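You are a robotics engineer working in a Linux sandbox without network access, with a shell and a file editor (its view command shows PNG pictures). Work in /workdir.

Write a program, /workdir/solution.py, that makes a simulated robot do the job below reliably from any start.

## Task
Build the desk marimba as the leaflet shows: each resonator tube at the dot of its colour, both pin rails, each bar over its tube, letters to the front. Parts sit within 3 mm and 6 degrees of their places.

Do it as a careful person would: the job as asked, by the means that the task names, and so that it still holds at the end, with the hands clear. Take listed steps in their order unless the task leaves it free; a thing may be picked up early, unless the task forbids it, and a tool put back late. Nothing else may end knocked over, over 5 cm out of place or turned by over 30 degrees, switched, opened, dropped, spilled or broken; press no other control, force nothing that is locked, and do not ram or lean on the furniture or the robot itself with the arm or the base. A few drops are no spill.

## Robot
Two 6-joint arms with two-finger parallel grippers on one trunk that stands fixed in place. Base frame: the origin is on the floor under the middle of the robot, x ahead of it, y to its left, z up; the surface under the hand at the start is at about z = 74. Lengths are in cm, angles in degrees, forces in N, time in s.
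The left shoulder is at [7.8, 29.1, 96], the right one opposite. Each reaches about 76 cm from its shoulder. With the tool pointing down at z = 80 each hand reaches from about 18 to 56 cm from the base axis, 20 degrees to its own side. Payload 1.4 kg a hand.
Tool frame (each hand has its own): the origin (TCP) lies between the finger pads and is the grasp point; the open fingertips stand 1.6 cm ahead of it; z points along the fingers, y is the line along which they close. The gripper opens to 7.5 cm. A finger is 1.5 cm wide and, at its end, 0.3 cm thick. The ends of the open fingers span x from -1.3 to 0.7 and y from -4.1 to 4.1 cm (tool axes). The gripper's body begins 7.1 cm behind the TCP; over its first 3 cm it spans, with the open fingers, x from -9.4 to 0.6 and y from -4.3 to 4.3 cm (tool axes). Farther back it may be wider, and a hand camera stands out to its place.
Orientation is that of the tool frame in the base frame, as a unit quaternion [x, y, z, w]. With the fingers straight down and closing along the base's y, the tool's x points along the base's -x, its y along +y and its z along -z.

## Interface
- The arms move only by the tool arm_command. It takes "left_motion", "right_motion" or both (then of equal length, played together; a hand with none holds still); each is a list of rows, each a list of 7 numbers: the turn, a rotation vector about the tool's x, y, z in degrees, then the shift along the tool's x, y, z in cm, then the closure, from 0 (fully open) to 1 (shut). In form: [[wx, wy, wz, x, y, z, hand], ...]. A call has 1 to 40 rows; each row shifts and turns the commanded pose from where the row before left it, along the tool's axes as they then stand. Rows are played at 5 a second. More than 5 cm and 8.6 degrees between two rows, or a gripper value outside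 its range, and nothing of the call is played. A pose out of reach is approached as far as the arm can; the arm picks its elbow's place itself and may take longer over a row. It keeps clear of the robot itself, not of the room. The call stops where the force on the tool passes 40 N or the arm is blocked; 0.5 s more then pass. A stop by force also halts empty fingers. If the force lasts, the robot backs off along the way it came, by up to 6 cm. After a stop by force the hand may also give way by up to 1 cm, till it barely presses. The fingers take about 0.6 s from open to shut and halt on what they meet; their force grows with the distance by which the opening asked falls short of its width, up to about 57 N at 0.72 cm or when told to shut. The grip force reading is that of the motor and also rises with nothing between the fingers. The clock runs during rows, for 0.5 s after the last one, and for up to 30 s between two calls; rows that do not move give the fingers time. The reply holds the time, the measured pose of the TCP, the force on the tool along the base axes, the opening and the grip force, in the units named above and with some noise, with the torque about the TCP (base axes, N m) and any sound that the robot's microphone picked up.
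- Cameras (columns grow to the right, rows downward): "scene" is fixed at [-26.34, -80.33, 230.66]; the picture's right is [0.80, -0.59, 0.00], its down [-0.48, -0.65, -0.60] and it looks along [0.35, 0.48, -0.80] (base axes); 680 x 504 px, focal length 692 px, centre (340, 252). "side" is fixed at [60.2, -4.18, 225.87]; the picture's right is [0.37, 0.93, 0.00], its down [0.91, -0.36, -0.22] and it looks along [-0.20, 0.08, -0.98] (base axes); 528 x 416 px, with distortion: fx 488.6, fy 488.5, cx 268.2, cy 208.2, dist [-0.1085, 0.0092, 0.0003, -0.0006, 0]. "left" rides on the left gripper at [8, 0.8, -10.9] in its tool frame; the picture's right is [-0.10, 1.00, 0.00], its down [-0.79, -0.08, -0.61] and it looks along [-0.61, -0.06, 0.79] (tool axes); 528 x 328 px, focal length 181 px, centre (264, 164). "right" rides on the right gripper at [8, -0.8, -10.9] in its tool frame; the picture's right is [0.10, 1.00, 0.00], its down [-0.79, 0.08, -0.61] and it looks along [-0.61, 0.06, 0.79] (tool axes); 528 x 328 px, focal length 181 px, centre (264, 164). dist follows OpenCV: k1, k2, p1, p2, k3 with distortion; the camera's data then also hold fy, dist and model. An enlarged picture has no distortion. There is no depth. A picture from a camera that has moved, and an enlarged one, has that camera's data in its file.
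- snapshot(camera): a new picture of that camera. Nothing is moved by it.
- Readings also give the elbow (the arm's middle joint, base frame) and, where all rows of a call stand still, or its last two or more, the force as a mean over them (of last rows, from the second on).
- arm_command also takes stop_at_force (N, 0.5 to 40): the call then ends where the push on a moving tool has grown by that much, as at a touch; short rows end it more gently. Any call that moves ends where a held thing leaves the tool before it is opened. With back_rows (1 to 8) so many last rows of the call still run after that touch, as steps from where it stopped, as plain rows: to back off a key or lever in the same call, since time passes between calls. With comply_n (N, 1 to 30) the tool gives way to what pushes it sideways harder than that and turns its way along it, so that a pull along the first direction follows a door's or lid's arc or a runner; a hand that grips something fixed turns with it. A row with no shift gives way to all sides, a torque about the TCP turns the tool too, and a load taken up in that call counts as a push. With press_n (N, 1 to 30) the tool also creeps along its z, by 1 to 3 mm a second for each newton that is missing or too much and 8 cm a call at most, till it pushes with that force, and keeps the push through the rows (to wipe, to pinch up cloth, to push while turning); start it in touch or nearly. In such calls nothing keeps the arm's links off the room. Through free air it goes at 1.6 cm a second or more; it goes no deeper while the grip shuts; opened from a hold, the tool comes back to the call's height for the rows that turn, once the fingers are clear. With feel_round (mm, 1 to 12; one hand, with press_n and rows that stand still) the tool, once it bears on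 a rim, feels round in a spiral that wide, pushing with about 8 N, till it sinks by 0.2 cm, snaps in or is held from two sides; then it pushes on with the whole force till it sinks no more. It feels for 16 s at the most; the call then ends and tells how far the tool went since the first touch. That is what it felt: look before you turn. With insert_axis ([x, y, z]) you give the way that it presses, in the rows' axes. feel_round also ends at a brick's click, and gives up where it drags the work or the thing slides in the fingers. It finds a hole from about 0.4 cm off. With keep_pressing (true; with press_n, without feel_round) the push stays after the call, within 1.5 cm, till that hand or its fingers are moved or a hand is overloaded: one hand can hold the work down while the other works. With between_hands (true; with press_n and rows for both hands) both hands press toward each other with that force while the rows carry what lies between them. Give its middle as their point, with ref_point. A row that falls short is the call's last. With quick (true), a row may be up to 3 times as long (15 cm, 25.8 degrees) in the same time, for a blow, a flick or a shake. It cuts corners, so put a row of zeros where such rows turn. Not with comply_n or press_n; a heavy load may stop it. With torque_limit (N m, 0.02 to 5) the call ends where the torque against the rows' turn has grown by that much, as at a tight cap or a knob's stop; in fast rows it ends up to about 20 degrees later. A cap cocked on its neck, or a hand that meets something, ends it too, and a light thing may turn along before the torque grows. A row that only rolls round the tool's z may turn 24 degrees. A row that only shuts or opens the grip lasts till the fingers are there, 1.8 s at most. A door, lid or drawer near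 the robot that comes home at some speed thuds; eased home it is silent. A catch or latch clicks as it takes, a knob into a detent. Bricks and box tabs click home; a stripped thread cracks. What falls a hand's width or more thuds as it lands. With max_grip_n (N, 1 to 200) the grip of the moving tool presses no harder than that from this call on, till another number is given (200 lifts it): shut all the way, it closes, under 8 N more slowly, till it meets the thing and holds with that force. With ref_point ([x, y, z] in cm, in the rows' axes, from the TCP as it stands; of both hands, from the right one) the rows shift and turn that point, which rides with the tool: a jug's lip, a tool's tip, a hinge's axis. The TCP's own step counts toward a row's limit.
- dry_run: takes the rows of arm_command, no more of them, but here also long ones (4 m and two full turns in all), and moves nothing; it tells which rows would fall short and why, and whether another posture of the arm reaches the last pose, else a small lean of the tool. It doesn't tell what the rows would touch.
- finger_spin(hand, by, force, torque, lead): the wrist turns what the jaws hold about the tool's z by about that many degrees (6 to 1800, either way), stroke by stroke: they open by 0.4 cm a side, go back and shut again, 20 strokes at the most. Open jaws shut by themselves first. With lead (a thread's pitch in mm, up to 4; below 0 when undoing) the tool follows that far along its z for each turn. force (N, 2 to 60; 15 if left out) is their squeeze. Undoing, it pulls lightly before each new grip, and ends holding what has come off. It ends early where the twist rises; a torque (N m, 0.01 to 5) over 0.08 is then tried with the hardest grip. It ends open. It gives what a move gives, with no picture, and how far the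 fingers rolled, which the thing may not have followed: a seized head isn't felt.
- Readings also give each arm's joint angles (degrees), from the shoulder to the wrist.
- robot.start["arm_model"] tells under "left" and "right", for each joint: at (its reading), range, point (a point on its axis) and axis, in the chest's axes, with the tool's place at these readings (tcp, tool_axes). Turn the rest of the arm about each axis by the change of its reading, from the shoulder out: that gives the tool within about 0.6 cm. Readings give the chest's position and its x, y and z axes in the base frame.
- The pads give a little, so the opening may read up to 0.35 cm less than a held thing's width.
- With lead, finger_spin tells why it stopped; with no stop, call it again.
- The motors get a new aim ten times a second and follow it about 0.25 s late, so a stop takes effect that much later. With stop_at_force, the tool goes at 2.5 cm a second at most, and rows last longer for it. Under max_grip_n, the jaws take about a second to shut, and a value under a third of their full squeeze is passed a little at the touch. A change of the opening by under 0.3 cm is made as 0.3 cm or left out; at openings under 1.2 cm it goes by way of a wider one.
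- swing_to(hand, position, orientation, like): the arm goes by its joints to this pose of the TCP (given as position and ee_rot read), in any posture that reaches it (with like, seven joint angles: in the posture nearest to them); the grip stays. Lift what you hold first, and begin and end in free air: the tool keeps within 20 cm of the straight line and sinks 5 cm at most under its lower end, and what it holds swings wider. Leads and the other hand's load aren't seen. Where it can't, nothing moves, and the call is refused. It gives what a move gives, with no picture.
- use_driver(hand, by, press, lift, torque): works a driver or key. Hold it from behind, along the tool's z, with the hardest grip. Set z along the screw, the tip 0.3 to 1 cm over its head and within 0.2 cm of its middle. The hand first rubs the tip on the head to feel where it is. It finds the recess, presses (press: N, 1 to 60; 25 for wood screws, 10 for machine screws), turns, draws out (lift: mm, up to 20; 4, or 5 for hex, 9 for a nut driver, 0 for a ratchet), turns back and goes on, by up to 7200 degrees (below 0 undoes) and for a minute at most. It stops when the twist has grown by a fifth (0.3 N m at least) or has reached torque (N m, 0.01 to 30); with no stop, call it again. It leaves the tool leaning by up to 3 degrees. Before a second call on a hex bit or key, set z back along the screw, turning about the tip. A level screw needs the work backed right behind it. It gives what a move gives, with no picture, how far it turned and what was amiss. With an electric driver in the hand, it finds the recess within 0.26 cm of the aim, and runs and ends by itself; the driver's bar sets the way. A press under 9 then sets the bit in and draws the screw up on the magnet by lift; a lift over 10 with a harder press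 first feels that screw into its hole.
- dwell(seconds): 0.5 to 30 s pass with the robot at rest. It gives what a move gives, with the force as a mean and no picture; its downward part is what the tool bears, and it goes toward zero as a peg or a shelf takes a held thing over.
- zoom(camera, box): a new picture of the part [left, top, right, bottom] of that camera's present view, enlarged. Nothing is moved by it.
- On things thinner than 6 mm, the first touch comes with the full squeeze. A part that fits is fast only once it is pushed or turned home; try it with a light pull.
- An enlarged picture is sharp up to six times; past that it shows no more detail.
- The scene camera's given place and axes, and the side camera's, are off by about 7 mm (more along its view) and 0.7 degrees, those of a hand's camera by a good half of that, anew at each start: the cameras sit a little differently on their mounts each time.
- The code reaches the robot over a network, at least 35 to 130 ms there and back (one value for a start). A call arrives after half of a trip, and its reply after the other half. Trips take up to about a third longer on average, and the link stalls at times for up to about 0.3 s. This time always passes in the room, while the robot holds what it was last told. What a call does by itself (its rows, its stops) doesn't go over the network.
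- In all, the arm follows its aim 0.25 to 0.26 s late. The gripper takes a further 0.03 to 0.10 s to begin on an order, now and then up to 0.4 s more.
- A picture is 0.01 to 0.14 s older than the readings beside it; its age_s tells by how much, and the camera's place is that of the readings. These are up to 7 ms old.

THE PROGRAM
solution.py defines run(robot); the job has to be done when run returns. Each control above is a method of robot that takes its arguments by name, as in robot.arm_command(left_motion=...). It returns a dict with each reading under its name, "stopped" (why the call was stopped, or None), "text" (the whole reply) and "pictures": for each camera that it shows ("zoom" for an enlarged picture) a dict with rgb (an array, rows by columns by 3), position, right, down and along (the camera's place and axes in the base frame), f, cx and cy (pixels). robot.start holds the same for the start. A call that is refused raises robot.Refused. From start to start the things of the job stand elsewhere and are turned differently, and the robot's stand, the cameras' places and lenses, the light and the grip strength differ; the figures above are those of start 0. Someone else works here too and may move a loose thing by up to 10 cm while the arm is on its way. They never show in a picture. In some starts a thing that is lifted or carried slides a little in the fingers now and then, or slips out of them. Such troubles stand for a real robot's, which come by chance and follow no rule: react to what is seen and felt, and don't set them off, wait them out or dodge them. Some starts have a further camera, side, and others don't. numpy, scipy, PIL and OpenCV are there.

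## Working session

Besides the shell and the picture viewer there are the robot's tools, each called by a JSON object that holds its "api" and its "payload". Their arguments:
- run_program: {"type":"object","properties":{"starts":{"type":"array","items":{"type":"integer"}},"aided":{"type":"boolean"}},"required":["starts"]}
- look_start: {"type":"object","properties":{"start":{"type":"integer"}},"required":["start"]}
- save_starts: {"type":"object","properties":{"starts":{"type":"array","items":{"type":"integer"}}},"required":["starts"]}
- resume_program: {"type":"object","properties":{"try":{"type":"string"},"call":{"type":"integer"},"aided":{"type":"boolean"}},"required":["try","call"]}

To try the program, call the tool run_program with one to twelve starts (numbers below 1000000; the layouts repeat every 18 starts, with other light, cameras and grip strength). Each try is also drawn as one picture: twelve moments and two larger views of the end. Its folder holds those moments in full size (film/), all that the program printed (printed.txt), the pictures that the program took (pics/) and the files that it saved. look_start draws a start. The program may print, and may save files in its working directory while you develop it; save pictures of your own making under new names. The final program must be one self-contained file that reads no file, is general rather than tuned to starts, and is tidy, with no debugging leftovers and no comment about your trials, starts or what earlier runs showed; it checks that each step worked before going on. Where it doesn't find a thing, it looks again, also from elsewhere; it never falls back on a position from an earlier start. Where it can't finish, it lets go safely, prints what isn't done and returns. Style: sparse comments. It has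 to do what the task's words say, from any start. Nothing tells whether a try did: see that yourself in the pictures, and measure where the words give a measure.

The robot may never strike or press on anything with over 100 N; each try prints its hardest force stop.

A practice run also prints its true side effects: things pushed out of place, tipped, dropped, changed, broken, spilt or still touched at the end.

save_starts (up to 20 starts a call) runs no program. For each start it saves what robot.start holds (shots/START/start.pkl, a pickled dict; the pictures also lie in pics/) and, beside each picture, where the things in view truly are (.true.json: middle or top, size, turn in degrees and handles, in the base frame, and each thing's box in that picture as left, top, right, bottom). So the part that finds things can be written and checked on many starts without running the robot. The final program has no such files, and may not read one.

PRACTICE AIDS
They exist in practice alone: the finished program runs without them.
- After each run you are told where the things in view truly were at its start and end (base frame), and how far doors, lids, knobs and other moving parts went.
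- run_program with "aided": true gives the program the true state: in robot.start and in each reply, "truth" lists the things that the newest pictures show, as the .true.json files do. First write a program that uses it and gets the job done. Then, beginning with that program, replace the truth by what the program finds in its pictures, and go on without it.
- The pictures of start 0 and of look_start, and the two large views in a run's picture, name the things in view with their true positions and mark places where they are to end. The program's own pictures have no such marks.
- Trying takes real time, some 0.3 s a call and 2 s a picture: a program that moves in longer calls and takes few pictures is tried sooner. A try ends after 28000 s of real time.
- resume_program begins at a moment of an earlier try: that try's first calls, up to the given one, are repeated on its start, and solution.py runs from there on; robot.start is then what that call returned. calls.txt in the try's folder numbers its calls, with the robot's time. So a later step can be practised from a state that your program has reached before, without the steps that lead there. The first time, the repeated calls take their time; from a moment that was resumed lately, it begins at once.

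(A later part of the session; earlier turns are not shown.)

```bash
        return np.array([strain(self.desk, arm, self.part, tools, rise) for arm in self.arms])

    @cached_property
    def stops(self):
        """The stops, the cost from each on, and by arm and grasp the cost by way of the best stop."""
        poses, cost = stops_for(self.desk, self.part)
        if not len(poses):
            return poses, cost, np.full_like(self.to_seat, np.inf)
        there, rest = self.strains(poses, 3).min(2), self.to_seat
        for _ in range(2):
            onward = cost + (there + (self.awkward + rest)[:, None]).min((0, 2))
            by_stop = (there + onward[:, None]).min(1)
            rest = np.minimum(self.to_seat, by_stop)
        return poses, onward, by_stop

    def first_grasp(self, failed):
        """The arm, the part's pose in the spin that suits it, and the grasp; failed ones are shunned."""
        poses = spun(self.part, [self.part.pose])[0]
        here = self.strains([self.part.pose], 3)[:, 0] + self.awkward
        for arm, tool in failed:
            unlike = norm((poses[:, None] @ self.grasps - tool) @ np.r_[CAMERA_BLOCK, 1])
            here[self.arms.index(arm)] += 4 * np.exp(-(unlike / 4) ** 2)
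        total = here + self.to_seat[:, None]
        if total.min() > here.min() + self.to_seat.min() + EXTRA_STOP:
            total = np.minimum(total, here + self.stops[2][:, None])
        if not np.isfinite(total.min()):
            raise Setback(f"no way to take the {self.part.name} to its place")
        arm, spin, grasp = np.unravel_index(total.argmin(), total.shape)
        log("plan", self.part.name, HANDS[arm], show(poses[spin] @ self.grasps[grasp]), "total %.1f here %.1f seat %.1f" % (total.min(), here[arm, spin, grasp], self.to_seat[arm, grasp]))  #dbg
        return self.arms[arm], poses[spin], self.grasps[grasp]

    def destination(self, arm, may_seat):
        """Where the arm best takes the part as it now holds it, and whether that is the seat."""
        part, grasp = self.part, inverse(arm.grip)
        seats = spun(part, [self.desk.frame.pose @ part.seat])[0]
        like = norm((self.grasps - grasp) @ np.r_[CAMERA_BLOCK, 1]) + norm((self.grasps - grasp)[:, :3, 3])
        direct = strain(self.desk, arm, part, seats @ grasp, part.entry + 2) + self.awkward[like.argmin()]
        direct = direct - 2 if may_seat else direct + np.inf
        log("destination direct %.1f best %.1f" % (direct.min(), self.to_seat.min()))  #dbg
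        if direct.min() > self.to_seat.min() + EXTRA_STOP and len(self.stops[0]):
            stops = spun(part, self.stops[0])
            cost = strain(self.desk, arm, part, stops @ grasp, 3) + np.minimum(self.stops[1], 99)[:, None]
            if cost.min() < direct.min():
                return stops[np.unravel_index(cost.argmin(), cost.shape)], False
        if not np.isfinite(direct.min()):
            raise Setback(f"nowhere to take the {part.name}")
        return seats[direct.argmin()], True


EOF
sed -i 's/^from collections import namedtuple/from collections import namedtuple\nfrom functools import cached_property/' src/a_geometry.py
cat > src/h_job.py <<'EOF'
# ---------------------------------------------------------------- the job

# Places to look from, for the left hand: x, y, z, yaw and tilt.
LOOKOUTS = [(26, 38, 98, 0, 0), (26, 12, 98, 0, 0), (40, 40, 97, 0, 8), (30, 22, 94, -80, 10),
            (24, 52, 96, 0, -5), (40, 14, 97, -20, 12), (34, 34, 96, 60, 10), (30, 44, 94, -70, 0)]


class Job:
    def __init__(self, robot):
        self.desk = Desk()
        self.arms = [Arm(robot, hand) for hand in HANDS]
        self.mishaps = (Setback, robot.Refused)

    def park(self, arm):
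        if norm(arm.pose[:3, 3] - arm.home[:3, 3]) > 3:
            arm.travel(arm.home, self.desk.ceiling)

    def go_over(self, arm, target):
        for other in self.arms:
            if other is not arm:
                self.park(other)
        arm.travel(target, self.desk.ceiling)

    def search(self, wanted, fallen=False, least=0):
        """Looks from one place after another until all the wanted bodies are seen; returns the others."""
        places = [(arm, rigid(pointing(SIDE[arm.hand] * yaw, tilt), (x, SIDE[arm.hand] * y, z)))
                  for x, y, z, yaw, tilt in LOOKOUTS for arm in self.arms if not arm.held]
        if wanted[0].pose is not None:
            places.sort(key=lambda place: norm(apply(place[1], (-6, 0, 20))[:2] - wanted[0].centre[:2]))
        for count, (arm, place) in enumerate(places):
            if not wanted and count >= least:
                break
            self.go_over(arm, place)
            if arm.opening < FULL_GAP:
                arm.open_to(FULL_GAP)
            views = arm.look(*(apply(arm.pose, grid((-15, 8), (0, side * 30), [24])) for side in (-1, 1)))
            seen = self.desk.observe(arm, views, wanted, fallen)
            wanted = [body for body in wanted if body not in seen]
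        return wanted

    def survey(self):
        desk = self.desk
        for arm in self.arms:
            arm.calibrate()
        if desk.frame in self.search([desk.frame, *desk.parts], least=6):
            raise Setback("the frame was not found")
        corners = np.vstack([apply(body.pose, body.shell) for body in desk.known()])
        desk.area = cv2.convexHull(corners[:, :2].astype(np.float32))[:, 0]
        log_map(self)  #dbg

    def opening_for(self, part, tool):
        """The widest opening that leaves the fingers as much room outside as inside."""
        for extra in (2.4, 1.8, 1.3, 0.9, 0.6):
            if self.desk.room(apply(tool, gripper(part.width + extra)), part).min() > 0.4 * extra:
                return part.width + extra
        return part.width + 0.35

    def pick(self, arm, part, grasp):
        """Takes the part; returns False if it lies so differently that the grasp must be chosen anew."""
        desk, planned = self.desk, part.pose @ grasp
        self.go_over(arm, raised(planned, 7))
        for height in (4.0, 1.8, 1.5, 1.5):
            if part not in desk.observe(arm, arm.look(apply(part.pose, part.shell)), [part]):
                raise Setback(f"the {part.name} is not where it was")
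            poses = spun(part, [part.pose])[0]
            part.pose = poses[np.argmax((poses @ grasp)[:, :3, 1] @ planned[:3, 1])]
            target = part.pose @ grasp
            change, off = inverse(planned) @ target, (target - arm.pose)[:3, 3]
            log("  pick", height, "off", off, turn_of(inverse(arm.pose) @ target), "change", change[:3, 3], turn_of(change))  #dbg
            if (norm(change[:3, 3]) > 3.5 or norm(turn_of(change)) > 12
                    or not np.isfinite(strain(desk, arm, part, target, 1.5))):
                return False
            if norm(off[:2]) < 0.2 and -off[2] < 2.4:
                break
            arm.opening = max(self.opening_for(part, target), part.width + 0.8)
            arm.follow([within_reach(arm.hand, raised(target, -off[2])), raised(target, height)], 2)
        arm.follow([target], 1)
        if abs(arm.pose[2, 3] - target[2, 3]) > 0.1:
            arm.follow([target], 1)
        log("  at", (target - arm.pose)[:3, 3], arm.force)  #dbg
        if norm((target - arm.pose)[:3, 3]) > 0.7:
            raise Setback(f"the fingers did not get round the {part.name}")
        arm.shut()
        log("  gap", arm.gap, arm.force)  #dbg
        if not -0.8 < arm.gap - part.width < 0.6:
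            raise Setback(f"the fingers missed the {part.name}")
        arm.held, arm.grip = part, inverse(arm.pose) @ part.pose
        arm.grip[1, 3] = inverse(grasp)[1, 3]
        self.lift(arm)
        return True

    def lift(self, arm):
        """Draws the held part out from under the robot's plate if need be, lifts it and sees how it is held."""
        part, start = arm.held, arm.pose
        shell = apply(part.pose, part.shell)
        out = next((x for x in np.arange(0, 8, 0.5) if clearance(ROBOT_PLATE, shell + (x, 0, 0)).min() > 1.2), 8)
        if out:
            arm.follow([shifted(start, (out, 0, 0.15))], 1)
        arm.follow([within_reach(arm.hand, raised(arm.pose, 3))], 1.5)
        for search in (0.6, 1.2):
            if self.check_grip(arm, arm.look(apply(part.pose, part.shell)), (6, 2, 2, 0.15, 0.4, 0.4), search):
                return
        raise Setback(f"the {part.name} is not held as it should be")

    def check_grip(self, arm, views, loose, search):
        part = arm.held
        found = self.desk.refit(views, part, arm.pose @ arm.grip, loose, search)
        d = inverse(arm.pose @ arm.grip) @ found.pose  #dbg
        log("   grip %.2f/%d" % (found.quality, found.count), turn_of(d), d[:3, 3])  #dbg
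        if found.quality > 0.5:
            part.pose, arm.grip = found.pose, inverse(arm.pose) @ found.pose
        return found.quality > 0.5

    def release(self, arm):
        part = arm.held
        arm.open_to(self.opening_for(part, arm.pose))
        arm.follow([raised(arm.pose, 2), within_reach(arm.hand, raised(arm.pose, 5))], 1.5)

    def put_down(self, arm, stop):
        part = arm.held
        self.go_over(arm, stop @ inverse(arm.grip))
        for height in (2.0, 0.0):
            views = arm.look(apply(part.pose, part.shell))
            self.desk.observe(arm, views)
            self.check_grip(arm, views, (6, 2, 2, 0.1, 0.5, 0.5), 0.8)
            target = stop @ inverse(arm.grip)
            over = within_reach(arm.hand, raised(target, (arm.pose - target)[2, 3]))
            arm.follow([over, raised(target, height)], 0.8 + height)
        log("  put", show(part.pose), arm.force)  #dbg
        self.release(arm)
        self.desk.observe(arm, arm.look(apply(part.pose, part.shell)), [part])

    def offsets(self, arm, seat):
        """Looks; returns how far each foot of the held part is from its seat, in the frame's axes."""
        desk, part = self.desk, arm.held
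        shell = apply(part.pose, part.shell)
        views = arm.look(np.vstack([shell, shell - 2 * UP]))
        if not (self.check_grip(arm, views, (2, 0.5, 0.5, 0.04, 0.2, 0.2), 0.4)
                or self.check_grip(arm, views, (12, 2, 2, 0.1, 1, 1), 1.4)):
            raise Setback(f"the {part.name} has shifted in the fingers")
        found = desk.refit(views, desk.frame, desk.frame.pose, (1, 1, 1, 0.3, 0.3, 0.3), 0.5)
        if found.quality < 0.55:
            found = desk.track(views, desk.frame) or desk.detect(views, desk.frame)
        if not found:
            raise Setback("the frame is out of sight")
        desk.move(desk.frame, found.pose)
        off = apply(inverse(found.pose) @ part.pose, part.feet) - apply(seat, part.feet)
        log("  offsets %.2f/%d" % (found.quality, found.count), *(off - part.entry * UP), turn_of(inverse(seat) @ inverse(found.pose) @ part.pose), arm.force)  #dbg
        return off

    def steer(self, arm, seat, offset):
        """Moves the held part to that offset from its seat; turns too small to matter are left out."""
        part = arm.held
        goal = self.desk.frame.pose @ shifted(seat, offset)
        twist = turn_of(inverse(part.pose) @ goal)
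        twist[np.abs(twist) < part.slack] = 0
        arm.follow([rigid(part.pose[:3, :3] @ turn(twist), goal[:3, 3]) @ inverse(arm.grip)], 1.2)

    def insert(self, arm, goal):
        desk, part = self.desk, arm.held
        seat = inverse(desk.frame.pose) @ goal
        self.go_over(arm, raised(goal, part.entry + 3) @ inverse(arm.grip))
        if desk.frame not in desk.observe(arm, arm.look(), [desk.frame]):
            raise Setback("the frame is not where it was")
        self.steer(arm, seat, (0, 0, part.entry + 2.8))
        off = self.offsets(arm, seat)
        for nudge in [(0, 0), (0, 0), *ring(0, 0, 0, 1.5 * part.play, 4)[:, :2]]:
            for height in (1.5, 0.9, 0.55, 0.35, 0.3, 0.25, 0.25, 0.25):
                if height < 0.35 and norm(off[:, :2] - nudge).max() < part.play:
                    break
                self.steer(arm, seat, (*nudge, part.entry + height))
                off = self.offsets(arm, seat)
            for depth in (0.3, 0.7):
                self.steer(arm, seat, (*nudge, part.entry - depth))
                off = self.offsets(arm, seat)
            if off[:, 2].max() < part.entry - 0.4:
                break
        else:
            self.steer(arm, seat, (0, 0, part.entry + 2))
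            raise Setback(f"the {part.name} does not go in")
        for _ in range(3 + int(part.entry / 1.5)):
            height = off[:, 2].mean()
            if height < 0.3:
                break
            self.steer(arm, seat, (0, 0, max(height - 1.8, 0.15)))
            off = self.offsets(arm, seat)
        self.release(arm)

    def inspect(self, arm, part):
        """Whether the part is seen to sit in its place."""
        desk = self.desk
        views = arm.look(apply(part.pose, part.shell))
        frame = desk.track(views, desk.frame)
        if not frame:
            return False
        part.pose = frame.pose @ inverse(desk.frame.pose) @ part.pose
        desk.move(desk.frame, frame.pose)
        found = desk.refit(views, part, part.pose, (2, 2, 2, 0.3, 0.3, 0.5), 0.6)
        log("  inspect %.2f/%d frame %.2f" % (found.quality, found.count, frame.quality))  #dbg
        if found.quality < 0.5:
            return False
        part.pose = found.pose
        return self.sits(part)

    def sits(self, part):
        middle = part.high * UP
        for seat in spun(part, [self.desk.frame.pose @ part.seat])[0]:
            off = inverse(seat) @ part.pose
            if abs(turn_of(off)[2]) < (5 if part.sweep else 8):
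                log("  sits", part.name, apply(off, middle) - middle, turn_of(off))  #dbg
                return norm(apply(off, middle) - middle) < 0.3 and lean(off) < 5
        return False

    def withdraw(self, arm):
        """Ends a failed step with the hand empty and clear."""
        if arm.held:
            arm.travel(arm.pose, self.desk.ceiling)
            self.put_down(arm, Route(self.desk, self.arms, arm.held).destination(arm, False)[0])
        elif arm.opening == 0:
            arm.open_to(arm.gap + 0.8)
        arm.travel(arm.pose, self.desk.ceiling)

    def fit_part(self, part):
        failed, lost = [], part.pose is None
        for _ in range(10):
            arm = None
            try:
                if lost and self.search([part], fallen=True):
                    return
                lost = False
                part.seated = self.sits(part)
                if part.seated or len(failed) > 4:
                    return
                route = Route(self.desk, self.arms, part)
                arm, part.pose, grasp = route.first_grasp(failed)
                tool = part.pose @ grasp
                if not self.pick(arm, part, grasp):
                    continue
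                goal, final = route.destination(arm, True)
                if final:
                    self.insert(arm, goal)
                    lost = not self.inspect(arm, part)
                else:
                    self.put_down(arm, goal)
            except self.mishaps as mishap:
                print(f"{part.name}: {mishap}")
                lost = True
                if not arm:
                    return
                failed.append((arm, tool))
                self.withdraw(arm)

    def build(self):
        self.survey()
        for part in self.desk.parts:
            if part.name.split()[1] not in KINDS: continue  #dbg
            log("=====", part.name)  #dbg
            self.fit_part(part)
            log("=====", part.name, "seated" if part.seated else "FAILED")  #dbg
        for arm in self.arms:
            self.park(arm)


def run(robot):
    job = Job(robot)
    job.build()
    undone = [part.name for part in job.desk.parts if not part.seated]
    print("Not in place: " + ", ".join(undone) if undone else "The marimba is built.")
EOF
python3 - <<'EOF'
s=open('/workdir/src/b_parts.py').read()
s=s.replace("feet, play = np.zeros((1, 3)), 0.06","feet, play, slack = np.zeros((1, 3)), 0.06, (1.2, 1.2, 10)")
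s=s.replace("feet, play = grid([0], (-17.72, 17.72), [0]), 0.1","feet, play, slack = grid([0], (-17.72, 17.72), [0]), 0.1, (0.25, 1.5, 0.08)")
s=s.replace("width, play = 3.4, 0.12","width, play, slack = 3.4, 0.12, (0.7, 1.5, 0.35)")
open('/workdir/src/b_parts.py','w').write(s)
EOF
cat > dev/debug.py <<'EOF'


# ================= development only
import pickle, time, traceback, builtins
np.set_printoptions(precision=2, suppress=True, linewidth=250)
_T0 = time.time(); _LOG = None; _REC = None; FITS = []
def log(*a):
    if _LOG: builtins.print("%4d %4.0fs" % (len(_REC.rec), time.time() - _T0), *a, file=_LOG, flush=True)
def print(*a):
    log("!!", *a); builtins.print(*a)
def show(p):
    R = p[:3, :3] @ DOWNWARD if p[2, 2] < -.3 else p[:3, :3]
    y, r, t = Rotation.from_matrix(R).as_euler("ZXY", degrees=True)
    return "(%.1f %.1f %.1f y%.0f t%.0f r%.0f)" % (*p[:3, 3], y, -t, r)
def log_map(job):
    log("map", *(f"{b.name} {show(b.pose)};" for b in job.desk.known()))
def note_fit(views, body, bodies, others, found):
    FITS.append(dict(call=len(_REC.rec), name=body.name, views=[(v.number, v.pose, v.white, v.hidden) for v in views],
                     bodies=[(_KEY(s), p) for s, p in bodies], others=[(_KEY(s), p) for s, p in others], pose=found.pose, q=found.quality, n=found.count))
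def _KEY(s): return (len(s), int(s[0].material), int(s[1].material))
_view_init = View.__init__
def _vi(self, picture, pose, white, hidden=()):
    _view_init(self, picture, pose, white, hidden); self.number = picture.get("number"); self.white = white
    self.hidden = [cv2.convexHull(np.clip(self.project(c), -1e4, 1e4).astype(np.int32)) for c in hidden]
View.__init__ = _vi
class Recorder:
    def __init__(s, robot):
        s.r = robot; s.start = robot.start; s.Refused = robot.Refused; s.rec = []; s.npic = 0
    def __getattr__(s, name):
        def f(**k):
            r = getattr(s.r, name)(**k)
            keep = {a: b for a, b in r.items() if a != "pictures"}; keep["pictures"] = {}
            for c, p in (r.get("pictures") or {}).items():
                p["number"] = s.npic; s.npic += 1; keep["pictures"][c] = {a: b for a, b in p.items() if a != "rgb"}
            s.rec.append((name, k, keep))
            for line in r["text"].splitlines():
                if any(w in line.lower() for w in ("sound", "heard", "thud", "short", "stop")): log("TEXT", line[:250])
            return r
        return f
_run = run
def run(robot):
    global _LOG, _REC
    _LOG = open("log.txt", "w"); _REC = Recorder(robot)
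    try:
        _run(_REC)
    except Exception:
        print(traceback.format_exc()[-700:])
    finally:
        pickle.dump((robot.start, _REC.rec), open("rec.pkl", "wb")); pickle.dump(FITS, open("fits.pkl", "wb"))
        log("cpu", time.process_time())
EOF
cat > dev/build.py <<'EOF'
import glob,sys,re
src=''.join(open(f).read().rstrip('\n')+'\n\n\n' for f in sorted(glob.glob('/workdir/src/*.py'))).rstrip('\n')+'\n'
if 'final' in sys.argv:
    src=''.join(l for l in src.splitlines(True) if not l.rstrip().endswith('#dbg'))
else:
    src+=open('/workdir/dev/debug.py').read()+'KINDS=%r\n'%([a for a in sys.argv[1:] if not a.endswith('.py')] or ['tube','rail','bar'],)
    for a in sys.argv[1:]:
        if a.endswith('.py'): src+=open(a).read()
open('/workdir/solution.py','w').write(src); compile(src,'s','exec'); print(src.count('\n'),'lines')
EOF
cat > dev/replay.py <<'EOF'
"""replay.py RUN : runs the present solution.py on the recorded replies of that run (log in /tmp/replay)"""
import sys,glob,pickle,cv2,os
sys.path.insert(0,'/workdir')
def rundir(n): return glob.glob(f'/workdir/runs/{int(n):03d}_*')[0]
def pics(d): return sorted((f for f in glob.glob(d+'/pics/*.png') if not os.path.basename(f).startswith('000_')),key=lambda f:int(os.path.basename(f).split('_')[0]))
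class Replay:
    class Refused(Exception): pass
    def __init__(s,n,upto=10**9):
        d=rundir(n); s.start,s.rec=pickle.load(open(d+'/rec.pkl','rb')); s.pics=pics(d); s.i=0; s.upto=upto
    def __getattr__(s,name):
        def f(**k):
            if s.i>=min(len(s.rec),s.upto): raise SystemExit('end of record')
            n,k0,r=s.rec[s.i]; s.i+=1
            if n!=name: raise SystemExit(f'diverged at {s.i}: {name} vs {n}')
            for p in r['pictures'].values(): p['rgb']=cv2.imread(s.pics[p['number']])[:,:,::-1].copy()
            return r
        return f
if __name__=='__main__':
    import solution
    os.makedirs('/tmp/replay',exist_ok=True); os.chdir('/tmp/replay'); solution.run(Replay(*map(int,sys.argv[1:])))
EOF
cat > dev/ov.py <<'EOF'
"""ov.py RUN cols scale call[:name[:view]] ... : overlays of the recorded fits -> /tmp/a.png"""
import sys,pickle,cv2,numpy as np
sys.path[:0]=['/workdir','/workdir/dev']
from replay import *; import solution as S
d=rundir(sys.argv[1]); cols=int(sys.argv[2]); sc=float(sys.argv[3]); P=pics(d); F=pickle.load(open(d+'/fits.pkl','rb')); start,rec=pickle.load(open(d+'/rec.pkl','rb'))
meta={p['number']:p for _,_,r in rec for p in r['pictures'].values()}
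D=S.Desk(); SOL={S._KEY(b.solids):b.solids for b in [D.frame,*D.parts]}
def view(n,pose,white,hidden):
    v=S.View({**meta[n],'rgb':cv2.imread(P[n])[:,:,::-1]},pose,white)
    for h in hidden: cv2.fillConvexPoly(v.free,h,0)
    return v
ims=[]
for a in sys.argv[4:]:
    a=a.split(':')+['','']; call=int(a[0]); fs=[f for f in F if f['call']==call and a[1] in f['name']]
    best={}
    for f in fs:
        if f['name'] not in best or f['q']>=best[f['name']]['q']: best[f['name']]=f
    for vi in ([int(a[2])] if a[2] else range(len(fs[0]['views']))):
        im=cv2.resize(cv2.imread(P[fs[0]['views'][vi][0]]),None,fx=sc,fy=sc,interpolation=cv2.INTER_CUBIC)
        for h in fs[0]['views'][vi][3]: cv2.polylines(im,[(h*sc).astype(np.int32)],True,(255,128,0))
        for f in best.values():
            v=view(*f['views'][vi]); X,N,i,o,_=S.visible_edges(v,[(SOL[k],f['pose']@p) for k,p in f['bodies']],[(SOL[k],p) for k,p in f['others']],.25 if 'tube' in f['name'] else .45)
            if not len(X): continue
            off,su=S.match_edges(v,X,N,i,o,3)
            for q,e,s in zip(v.project(X),off,su):
                cv2.circle(im,(int((q[0]*sc-.5)*16),int((q[1]*sc-.5)*16)),14,(0,255,0) if s>.12 and abs(e)<1.2 else (0,255,255) if s>.12 else (0,0,255),-1,cv2.LINE_AA,4)
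        cv2.putText(im,f"{call} "+' '.join(f"{f['name']} {f['q']:.2f}" for f in best.values()),(3,12),0,.4,(255,255,0)); ims.append(im)
while len(ims)%cols: ims.append(ims[0]*0)
cv2.imwrite('/tmp/a.png',np.vstack([np.hstack(ims[i:i+cols]) for i in range(0,len(ims),cols)]))
EOF
python3 dev/build.py tube; python3 -c "
import solution as S
d=S.Desk(); print(len(S.gripper(3)), d.frame.shell.shape)"
```

```text
1369 lines
145 (640, 3)
```

{"api": "run_program", "payload": {"starts": [1]}}

```text
start 1: the program ran to its end; ended at 635 s after 719 calls; force stops 1, the hardest at 40 N; side effects: none; picture: runs/007_start1/film.png
truly, at the start (base frame, cm): marimba frame middle [47.0, 4.7, 78.9], turned -93.0 degrees; resonator tube middle [34.9, 47.9, 77.7], turned -92.0 degrees; tone bar middle [45.9, -26.4, 74.7], turned -86.0 degrees; resonator tube middle [22.9, -17.6, 77.2], turned -100.0 degrees; tone bar middle [46.2, 33.7, 74.7], turned -89.0 degrees; resonator tube middle [25.4, 28.5, 76.8], turned -107.0 degrees; tone bar middle [47.2, 41.1, 74.7], turned -90.0 degrees; resonator tube middle [23.8, -41.7, 76.6], turned -65.0 degrees; tone bar middle [44.8, -41.0, 74.7], turned -79.0 degrees; resonator tube middle [30.8, 40.6, 76.3], turned -75.0 degrees; tone bar middle [44.2, -18.5, 74.7], turned -95.0 degrees; resonator tube middle [31.2, -21.3, 76.0], turned -74.0 degrees; tone bar middle [48.3, 48.2, 74.7], turned -87.0 degrees; resonator tube middle [32.7, 28.0, 75.7], turned -100.0 degrees; tone bar middle [44.5, 28.5, 74.7], turned -90.0 degrees; resonator tube middle [26.8, -34.7, 75.6], turned -102.0 degrees
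truly, at the end (base frame, cm): marimba frame middle [47.0, 4.7, 78.9], turned -93.0 degrees; resonator tube middle [47.6, 19.2, 79.1], turned -170.0 degrees; tone bar middle [45.9, -26.4, 74.7], turned -86.0 degrees; resonator tube middle [47.4, 15.0, 79.6], turned 167.0 degrees; tone bar middle [46.2, 33.7, 74.7], turned -89.0 degrees; resonator tube middle [47.2, 10.9, 80.0], turned -154.0 degrees; tone bar middle [47.2, 41.1, 74.7], turned -90.0 degrees; resonator tube middle [47.2, 6.8, 80.1], turned 133.0 degrees; tone bar middle [44.8, -41.0, 74.7], turned -79.0 degrees; resonator tube middle [46.8, 2.6, 80.5], turned -47.0 degrees; tone bar middle [44.2, -18.5, 74.7], turned -95.0 degrees; resonator tube middle [46.8, -1.3, 80.8], turned 137.0 degrees; tone bar middle [48.3, 48.2, 74.7], turned -87.0 degrees; resonator tube middle [46.6, -5.5, 81.0], turned 118.0 degrees; tone bar middle [44.5, 28.5, 74.7], turned -90.0 degrees; resonator tube middle [46.3, -9.7, 81.2], turned -46.0 degrees
red tube: no way to take the red tube to its place
blue tube: the right arm was stopped: stopped in row 4 (right hand): the force on the tool passed its limit at 40 N (the readings are from after the stop); the commanded pose is now the measured one
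blue tube: the blue tube is not where it was
Not in place: red tube, rear rail, front rail, red bar, orange bar, yellow bar, green bar, teal bar, blue bar, purple bar, pink bar
```

```bash
cd /workdir; L=runs/007_start1/log.txt; wc -l $L; tail -1 $L; sed -n 1,110p $L | cut -c1-260
```

```text
722 runs/007_start1/log.txt
 719  765s cpu 76.390113538
   1    1s travel left (33.5 38.0 98.0 y-0 t30 r0) off [-0.17  0.11 -0.04] [ 19. -14. 119.  47.  -9.  17.]
   4    3s travel left (29.8 38.0 98.0 y-0 t15 r0) off [ 0.33 -0.18 -0.02] [ 19.  -9. 112.  62.  -5.  18.]
   7    5s travel left (23.0 38.0 98.0 y-0 t-12 r0) off [-0.13  0.07  0.14] [ 18.   0. 107.  84.   4.  18.]
  10    7s travel left (26.0 38.0 98.0 y-0 t-0 r0) off [-0.16  0.23 -0.11] [ 18.  -3. 108.  76.   1.  18.]
  12    8s mount left 7.5 [-0.15 -0.04  0.09] [154.5 146.  121.5]
  13   10s travel right (33.5 -38.0 98.0 y-0 t30 r0) off [-0.26 -0.11 -0.05] [-19. -14. 119.  47.   9. -16.]
  16   11s travel right (29.8 -38.0 98.0 y-0 t15 r0) off [0.36 0.1  0.04] [-19.  -9. 112.  61.   6. -18.]
  19   13s travel right (23.0 -38.0 98.0 y-0 t-12 r0) off [-0.06 -0.02  0.08] [-18.   0. 107.  84.  -4. -18.]
  22   15s travel right (26.0 -38.0 98.0 y-0 t-0 r0) off [-0.17 -0.22 -0.05] [-18.  -3. 108.  76.  -1. -18.]
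  24   16s mount right 7.5 [ 0.23 -0.25  0.04] [239.5 235.5 195.5]
  25   17s travel left (26.0 38.0 98.0 y-0 t-0 r0) off [-0.02 -0.07  0.12] [ 18.  -4. 108.  76.   0.  18.]
  28   20s    missed orange tube
  28   21s    missed green tube
  28   21s    missed blue tube
  28   21s    missed pink tube
  28   23s    missed orange bar
  28   23s    missed yellow bar
  28   23s    missed green bar
  28   23s    missed teal bar
  28   23s    missed blue bar
  28   24s    missed pink bar
  28   24s   observe left level [-1.7  -1.53 -1.16] | frame 0.81/675 [0.49 0.1  0.21] | red tube 0.84/125 [ 0.43  1.02 -0.03] | yellow tube 0.88/217 [ 1.74  0.53 -0.23] | teal tube 0.94/240 [ 1.12  1.08 -0.27] | purple tube 0.89/219 [ 2.86  1.26 -0.41] | rear 
  29   26s travel right (26.0 -38.0 98.0 y-0 t-0 r0) off [-0.02  0.02  0.02] [-18.  -4. 108.  75.   0. -18.]
  32   28s    missed orange bar
  32   28s    missed yellow bar
  32   29s    missed teal bar
  32   29s    missed blue bar
  32   30s   observe right level [-0.49 -3.54 -1.09] | orange tube 0.96/180 [-1.66  1.99 -0.25] | green tube 0.91/235 [-0.77  1.46  0.03] | blue tube 0.98/150 [-1.55  2.9  -0.53] | pink tube 0.98/229 [-0.71  2.35 -0.26] | green bar 0.93/420 [ 0.05 -0.34  0.06]
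  33   32s travel left (26.0 12.0 98.0 y-0 t-0 r0) off [0.14 0.11 0.2 ] [-35.   6. 100.  73.  -1. -35.]
  36   33s    missed orange bar
  36   34s    missed yellow bar
  36   34s    missed teal bar
  36   34s    missed blue bar
  36   35s   observe left level [-1.79 -0.89  0.13] | rear rail 0.76/708 [5.37 2.22 0.43] | front rail 0.63/730 [-6.24  3.48  1.76] | frame 0.80/1023 [0.8  0.57 0.16] | yellow tube 1.00/180 [ 0.25  0.76 -0.27] | purple tube 0.90/160 [ 0.53  1.47 -0.3 ] | purpl
  37   38s travel left (26.0 38.0 98.0 y-0 t-0 r0) off [-0.19 -0.29 -0.16] [ 19.  -5. 112.  72.  -2.  18.]
  38   40s travel right (26.0 -12.0 98.0 y-0 t-0 r0) off [-0.02  0.02  0.17] [ 36.   4. 102.  71.   1.  36.]
  41   42s    missed orange bar
  41   42s    missed yellow bar
  41   42s    missed blue bar
  41   43s    missed orange tube
  41   43s   observe right level [ 1.21 -0.36  0.45] | teal bar 0.89/426 [-0.79 -0.44 -0.07] | front rail 0.69/671 [-1.6   3.86  0.77] | frame 0.83/924 [-0.46  0.03  0.03] | rear rail 0.92/677 [-0.84  1.92  0.42] | blue tube 0.94/236 [ 0.03  1.2  -0.95] | pink
  42   46s travel right (26.0 -38.0 98.0 y-0 t-0 r0) off [-0.13  0.14 -0.03] [-18.  -7. 113.  70.   0. -17.]
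  43   47s travel left (40.0 40.0 97.0 y-0 t8 r0) off [0.02 0.28 0.03] [17. 20. 85. 66. -4. 17.]
  46   49s    missed red bar
  46   50s   observe left level [ 0.42 -0.96  0.6 ] | orange bar 0.95/457 [1.38 0.24 0.09] | yellow bar 0.96/447 [0.24 0.34 0.11] | blue bar 0.90/241 [ 2.45 -0.01  0.04] | red tube 0.96/220 [-0.43  1.07 -0.45] | frame 0.92/1016 [0.14 0.65 0.05] | purple tube 0
  47   51s travel left (26.0 38.0 98.0 y-0 t-0 r0) off [ 0.21 -0.4   0.1 ] [ 19.  -4. 110.  73.  -3.  18.]
  48   53s travel right (40.0 -40.0 97.0 y-0 t8 r0) off [-0.08 -0.2   0.36] [-16.  17.  88.  64.   3. -17.]
  51   54s   observe right level [-0.23 -0.39  0.65] | green bar 0.97/326 [-0.22 -0.01  0.05] | pink bar 0.99/395 [0.86 0.1  0.04] | blue tube 0.92/165 [-1.57  0.94 -0.46] | frame 0.94/710 [-0.17  0.88  0.12] | teal bar 0.99/288 [-1.14 -0.58 -0.15]
  51   54s map frame (48.0 4.6 74.0 y-94 t-0 r0); red tube (35.1 48.0 74.0 y-0 t-0 r0); orange tube (23.5 -17.5 74.0 y-2 t-0 r0); yellow tube (25.1 28.7 74.0 y-0 t-0 r0); green tube (23.8 -42.3 74.0 y-1 t-0 r0); teal tube (31.4 41.0 74.0 y-0 t-0 r0); blue tube
  51   54s ===== red tube
  51   54s   sits red tube [-15.53  28.05  -1.52] [0.   0.   3.48]
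  51   55s plan red tube left (35.1 48.0 81.6 y30 t-0 r0) total 4.0 here 0.1 seat 3.9
  52   56s travel right (26.0 -38.0 98.0 y-0 t-0 r0) off [ 0.48  0.52 -0.14] [-18.  -6. 113.  70.   2. -17.]
  53   58s travel left (35.1 48.0 88.6 y30 t-0 r0) off [-0.25  0.13  0.06] [33. 26. 95. 57. -2.  3.]
  55   59s   observe left level [-0.27  0.16 -0.13] | red tube 1.00/162 [-0.31  0.86 -0.06] | teal tube 0.99/116 [-0.25  0.86 -0.13] | red bar 0.73/81 [ 0.1  -0.52 -0.23] | blue bar 0.94/162 [1.09 0.66 0.28] | yellow bar 0.93/152 [0.59 0.37 0.05] | orange bar 
  55   59s   pick 4.0 off [ 0.35  0.57 -7.19] [ 0.32  0.21 -0.48] change [-0.44  0.56  0.  ] [0.   0.   0.14]
  58   61s    missed red bar
  58   61s   observe left level [-0.15  0.11  0.01] | red tube 0.99/177 [-0.52  0.81 -0.01] | teal tube 0.99/112 [ 1.09  0.3  -0.07] | blue bar 1.00/62 [0.43 0.63 0.18] | yellow bar 0.88/192 [0.21 0.11 0.03] | orange bar 1.00/152 [0.4  0.35 0.09]
  58   61s   pick 1.8 off [-0.01  0.05 -4.03] [0.24 0.45 0.05] change [-0.47  0.4   0.  ] [0.   0.   0.31]
  61   64s   observe left level [0.03 0.07 0.05] | red tube 0.98/182 [-0.69  0.9  -0.01] | teal tube 0.97/115 [ 1.16  0.59 -0.06] | red bar 0.70/56 [-0.02 -0.1  -0.04] | blue bar 0.95/81 [0.8  0.59 0.17] | yellow bar 0.88/186 [0.28 0.04 0.02] | orange bar 0.99
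  61   64s   pick 1.5 off [ 0.03 -0.06 -1.84] [ 0.09 -0.11  0.53] change [-0.46  0.48  0.  ] [0.   0.   0.45]
  62   65s   at [-0.01 -0.   -0.06] [-0.3 -0.7  0.1]
  63   67s   gap 3.46 [-0.1 -1.   0.7]
  66   69s    grip 0.80/129 [-1.14  0.24 -0.  ] [ 0.03 -0.12  0.  ]
  66   69s destination direct 2.1 best 3.9
  67   72s travel left (48.4 19.3 93.4 y-48 t1 r-0) off [-0.36 -0.16  0.64] [-17.  44.  53.  79.  -3.  31.]
  68   73s   observe left level [ 0.28  0.99 -0.15] | frame 0.86/564 [ 0.04  0.1  -0.03] | purple bar 0.97/32 [-0.14 -1.13 -0.08] | front rail 0.84/229 [ 0.39 -5.4   0.62] | rear rail 0.94/231 [ 0.36 -5.3   0.76]
  71   75s    grip 0.87/148 [-0.13  0.01 -0.  ] [-0.   -0.01 -0.02]
  71   75s   offsets 0.83/852 [-0.08 -0.03  2.84] [-0.05  0.41 -2.13] [ 0.5 -0.8  0.3]
  74   77s    grip 0.88/153 [-0.  0.  0.] [-0.  0. -0.]
  74   77s   offsets 0.81/809 [-0.03 -0.03  1.63] [-0.06  0.39 -2.17] [ 0.4 -0.3 -0.6]
  77   80s    grip 0.81/156 [-0.02 -0.02  0.  ] [ 0. -0.  0.]
  77   80s   offsets 0.83/806 [-0.01 -0.03  0.9 ] [-0.36  0.21 -2.2 ] [ 1.6 -0.3  0.6]
  80   83s    grip 0.82/154 [ 0.   -0.02 -0.  ] [ 0. -0.  0.]
  80   83s   offsets 0.82/800 [0.02 0.01 0.54] [-0.21  0.17 -2.21] [0.2 0.5 0.6]
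  83   86s    grip 0.80/155 [-0.   -0.04  0.  ] [ 0. -0.  0.]
  83   86s   offsets 0.82/796 [-0.    0.    0.35] [-0.48  0.21 -2.21] [-2.7  1.3 -0.9]
  86   89s    grip 0.78/158 [-0.02 -0.02  0.  ] [ 0.   -0.01  0.01]
  86   89s   offsets 0.84/799 [ 0.05  0.12 -0.17] [-0.39  0.12 -2.22] [0.  0.3 0. ]
  89   93s    grip 0.84/147 [-0.02 -0.    0.  ] [ 0.   -0.01  0.01]
  89   93s   offsets 0.83/743 [-0.02 -0.09 -1.01] [-0.59 -0.19 -2.25] [ 2.5 -0.7  1.4]
  92   96s    grip 0.86/133 [-0.17  0.01 -0.  ] [ 0.   -0.05  0.04]
  92   96s   offsets 0.80/680 [-0.05 -0.08 -2.44] [-0.45 -0.06 -2.28] [0.  0.4 0. ]
  95   99s    grip 0.89/116 [-0.06 -0.02  0.  ] [ 0.   -0.03  0.03]
  95   99s   offsets 0.77/630 [-0.02  0.   -4.25] [-0.43 -0.06 -2.28] [-0.2  0.9  1.6]
  98  102s    grip 0.93/120 [ 0.11 -0.01 -0.  ] [-0.01  0.    0.03]
  98  102s   offsets 0.80/588 [-0.02 -0.01 -5.7 ] [-0.44 -0.14 -2.32] [-1.5 -0.3  0.3]
 102  106s   inspect 1.00/139 frame 0.82
 102  106s   sits red tube [-0.03  0.   -0.36] [-1.28 -0.16 -2.32]
 103  108s travel left (40.0 14.0 97.0 y-20 t12 r0) off [-0.23  0.22  0.01] [-24.  19.  85.  62.  -1.  -4.]
 107  112s   observe left level [0.11 0.67 0.35] | red tube 0.96/260 [0.76 2.2  1.27] | frame 0.89/1715 [ 0.32 -0.12  0.  ] | front rail 0.80/404 [-0.98  0.69  0.26] | purple bar 0.95/171 [-0.01 -0.05  0.04] | orange bar 1.00/170 [ 0.23 -0.36 -0.11] | yellow b
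 107  112s   sits red tube [-0.14  0.08 -0.26] [-2.04 -1.12 -1.79]
 107  112s !! red tube: no way to take the red tube to its place
 107  112s ===== red tube FAILED
 107  112s ===== orange tube
 107  112s   sits orange tube [-22.98 -32.95  -2.37] [0.   0.   0.51]
 107  112s plan orange tube left (23.5 -17.5 80.8 y28 t-0 r0) total 4.5 here 0.6 seat 3.9
 108  115s travel left (23.5 -17.5 87.8 y28 t-0 r0) off [ 0.44 -0.18  0.43] [-64.  58.  42.  78.  -1. -92.]
 110  119s   observe left level [-0.24  1.36  0.5 ] | orange tube 0.99/174 [-0.41  0.31 -0.01] | rear rail 0.92/366 [-0.74  0.57  0.66] | blue tube 0.99/140 [-0.73  0.16 -0.  ] | front rail 0.67/272 [-2.98  5.15  0.44] | teal bar 0.79/76 [ 0.1  -1.81  0.17] | 
 110  119s   pick 4.0 off [-1.   -0.53 -6.93] [-0.89  2.17 -0.76] change [ 0.83 -0.36  0.  ] [ 0.    0.   -0.38]
 113  122s   observe left level [-0.41 -0.77  0.08] | orange tube 0.99/176 [-0.35  1.3  -0.01] | rear rail 0.91/332 [-1.01  1.93  1.  ] | blue tube 0.94/66 [ 0.02  1.85 -0.15] | front rail 0.66/259 [-2.66  6.47  0.44] | pink tube 0.98/96 [ 0.76  1.13 -0.05] | 
 113  122s   pick 1.8 off [-0.31 -0.15 -3.86] [ 1.17 -0.42  0.76] change [ 1.07 -0.28  0.  ] [0.   0.   0.23]
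 116  125s   observe left level [ 0.06 -0.19  0.14] | orange tube 1.00/186 [-0.69  1.26  0.  ] | rear rail 0.92/284 [-1.41  2.33  1.22] | front rail 0.63/245 [-2.78  7.88  0.63] | pink tube 0.98/94 [ 0.65  1.2  -0.05] | pink bar 0.97/120 [0.09 0.09 0.19]
 116  125s   pick 1.5 off [ 0.21  0.06 -1.46] [ 0.5  -0.53  0.35] change [ 1.12 -0.3   0.  ] [0.  0.  0.2]
 119  128s   observe left level [ 0.    0.04 -0.02] | orange tube 1.00/185 [-0.58  1.37 -0.  ] | rear rail 0.91/285 [-1.6   2.46  1.26] | front rail 0.63/246 [-2.96  8.15  0.69] | pink tube 1.00/94 [ 0.72  1.14 -0.03] | pink bar 0.97/120 [0.12 0.02 0.15]
 119  128s   pick 1.5 off [ 0.18  0.13 -1.45] [ 0.26 -0.56  0.15] change [ 1.  -0.3  0. ] [0. 0. 0.]
 122  130s   at [-0.16  0.21 -0.17] [-1.9  4.1  1.1]
 123  133s   gap 3.41 [-0.9  4.2  0.8]
 126  136s    grip 0.92/114 [-1.33  0.14 -0.  ] [-0.01 -0.05 -0.02]
 126  136s destination direct 0.2 best 3.9
```

```bash
cd /workdir; L=runs/007_start1/log.txt; grep -n "sits.*tube \[.\?0\." $L | cut -c1-100 | awk 'NR%2==1'; grep -B14 -A12 'blue tube: the right arm' $L | cut -c1-220; python3 dev/ov.py 7 2 1.6 116 102 83
```

```text
89: 102  106s   sits red tube [-0.03  0.   -0.36] [-1.28 -0.16 -2.32]
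134: 162  183s   sits orange tube [-0.01  0.03 -0.24] [-1.77  0.54 -0.61]
178: 218  251s   sits yellow tube [ 0.08  0.01 -0.25] [-1.77  0.3  -0.05]
267: 322  357s   sits green tube [ 0.18  0.04 -0.19] [-1.69  0.37 -0.2 ]
320: 387  427s   sits teal tube [-0.05 -0.05 -0.17] [-1.68 -0.2   0.27]
484: 529  589s   sits blue tube [-0.14  0.05 -0.16] [-1.62  0.17 -1.18]
643: 656  695s   sits purple tube [ 0.04 -0.   -0.23] [-1.74  0.25  0.53]
716: 718  762s   sits pink tube [-0.   -0.05 -0.22] [-1.31  0.08  1.31]
 414  462s    grip 0.78/135 [-0.13 -0.04  0.  ] [ 0.   -0.02  0.01]
 414  462s   offsets 0.87/472 [-0.18  0.16  1.23] [-1.27 -0.18  1.39] [-3.7 -2.6 -0.6]
 417  464s    grip 0.84/132 [ 0.05 -0.05 -0.  ] [ 0.    0.01 -0.01]
 417  464s   offsets 0.85/486 [ 0.12 -0.01  0.57] [-0.18 -0.82  1.36] [2.6 0.5 0.4]
 420  466s    grip 0.80/132 [-0.01 -0.04 -0.  ] [ 0.    0.   -0.01]
 420  466s   offsets 0.85/487 [-0.01  0.01  0.47] [-0.03 -0.66  1.37] [-1.7 -1.   0.2]
 423  468s    grip 0.88/122 [0.07 0.03 0.  ] [-0.   -0.    0.01]
 423  468s   offsets 0.84/481 [-0.05  0.04 -0.28] [ 0.02 -0.54  1.38] [-1.4 -1.   0.6]
 426  470s    grip 0.87/123 [ 0.01  0.03 -0.  ] [-0.   -0.01  0.01]
 426  471s   offsets 0.82/494 [ 0.02 -0.08 -0.53] [-0.06 -0.58  1.4 ] [3.1 1.9 7.4]
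 429  473s    grip 0.89/116 [-0.02 -0.03  0.  ] [-0.   -0.    0.03]
 429  473s   offsets 0.82/480 [-0.02 -0.06 -0.55] [-1.11 -0.39  0.96] [-1.  -4.8 23.1]
 430  476s TEXT stops so far: 1, the hardest at 40 N
 430  476s TEXT stopped in row 4 (right hand): the force on the tool passed its limit at 40 N (the readings are from after the stop); the commanded pose is now the measured one
 430  476s !! blue tube: the right arm was stopped: stopped in row 4 (right hand): the force on the tool passed its limit at 40 N (the readings are from after the stop); the commanded pose is now the measured one
 431  478s TEXT stops so far: 1, the hardest at 40 N
 431  478s travel right (46.5 -1.2 90.0 y-63 t1 r-0) off [-0.03  0.02 -0.98] [31. 52. 50. 75. -1. 94.]
 431  478s destination direct inf best 4.3
 432  482s TEXT stops so far: 1, the hardest at 40 N
 432  482s travel right (36.1 3.4 89.9 y60 t2 r1) off [-0.07 -0.12  0.11] [ 48.  49.  51.  75.   1. -10.]
 434  483s    missed red tube
 434  483s    missed purple bar
 434  483s   observe right level [ 0.53  0.02 -0.09] | frame 0.82/649 [-0.   -0.05 -0.05] | front rail 0.88/424 [-0.78 -0.73  0.39] | rear rail 0.90/343 [-1.66 -2.41  0.69] | purple tube 0.74/53 [-1.92 -0.33  0.17]
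 434  483s    grip 0.94/112 [-4.54 -1.67  0.12] [ 0.08 -0.14  0.07]
 435  485s TEXT stops so far: 1, the hardest at 40 N
 437  486s   observe right level [-0.32  0.22 -0.  ] | frame 0.91/312 [ 0.02 -0.02 -0.06] | front rail 0.87/456 [-0.33 -0.67  0.18] | rear rail 0.89/254 [-1.16 -3.96  0.34]
 437  486s    grip 0.95/116 [ 0.09 -0.44 -0.  ] [ 0.03  0.01 -0.01]
```

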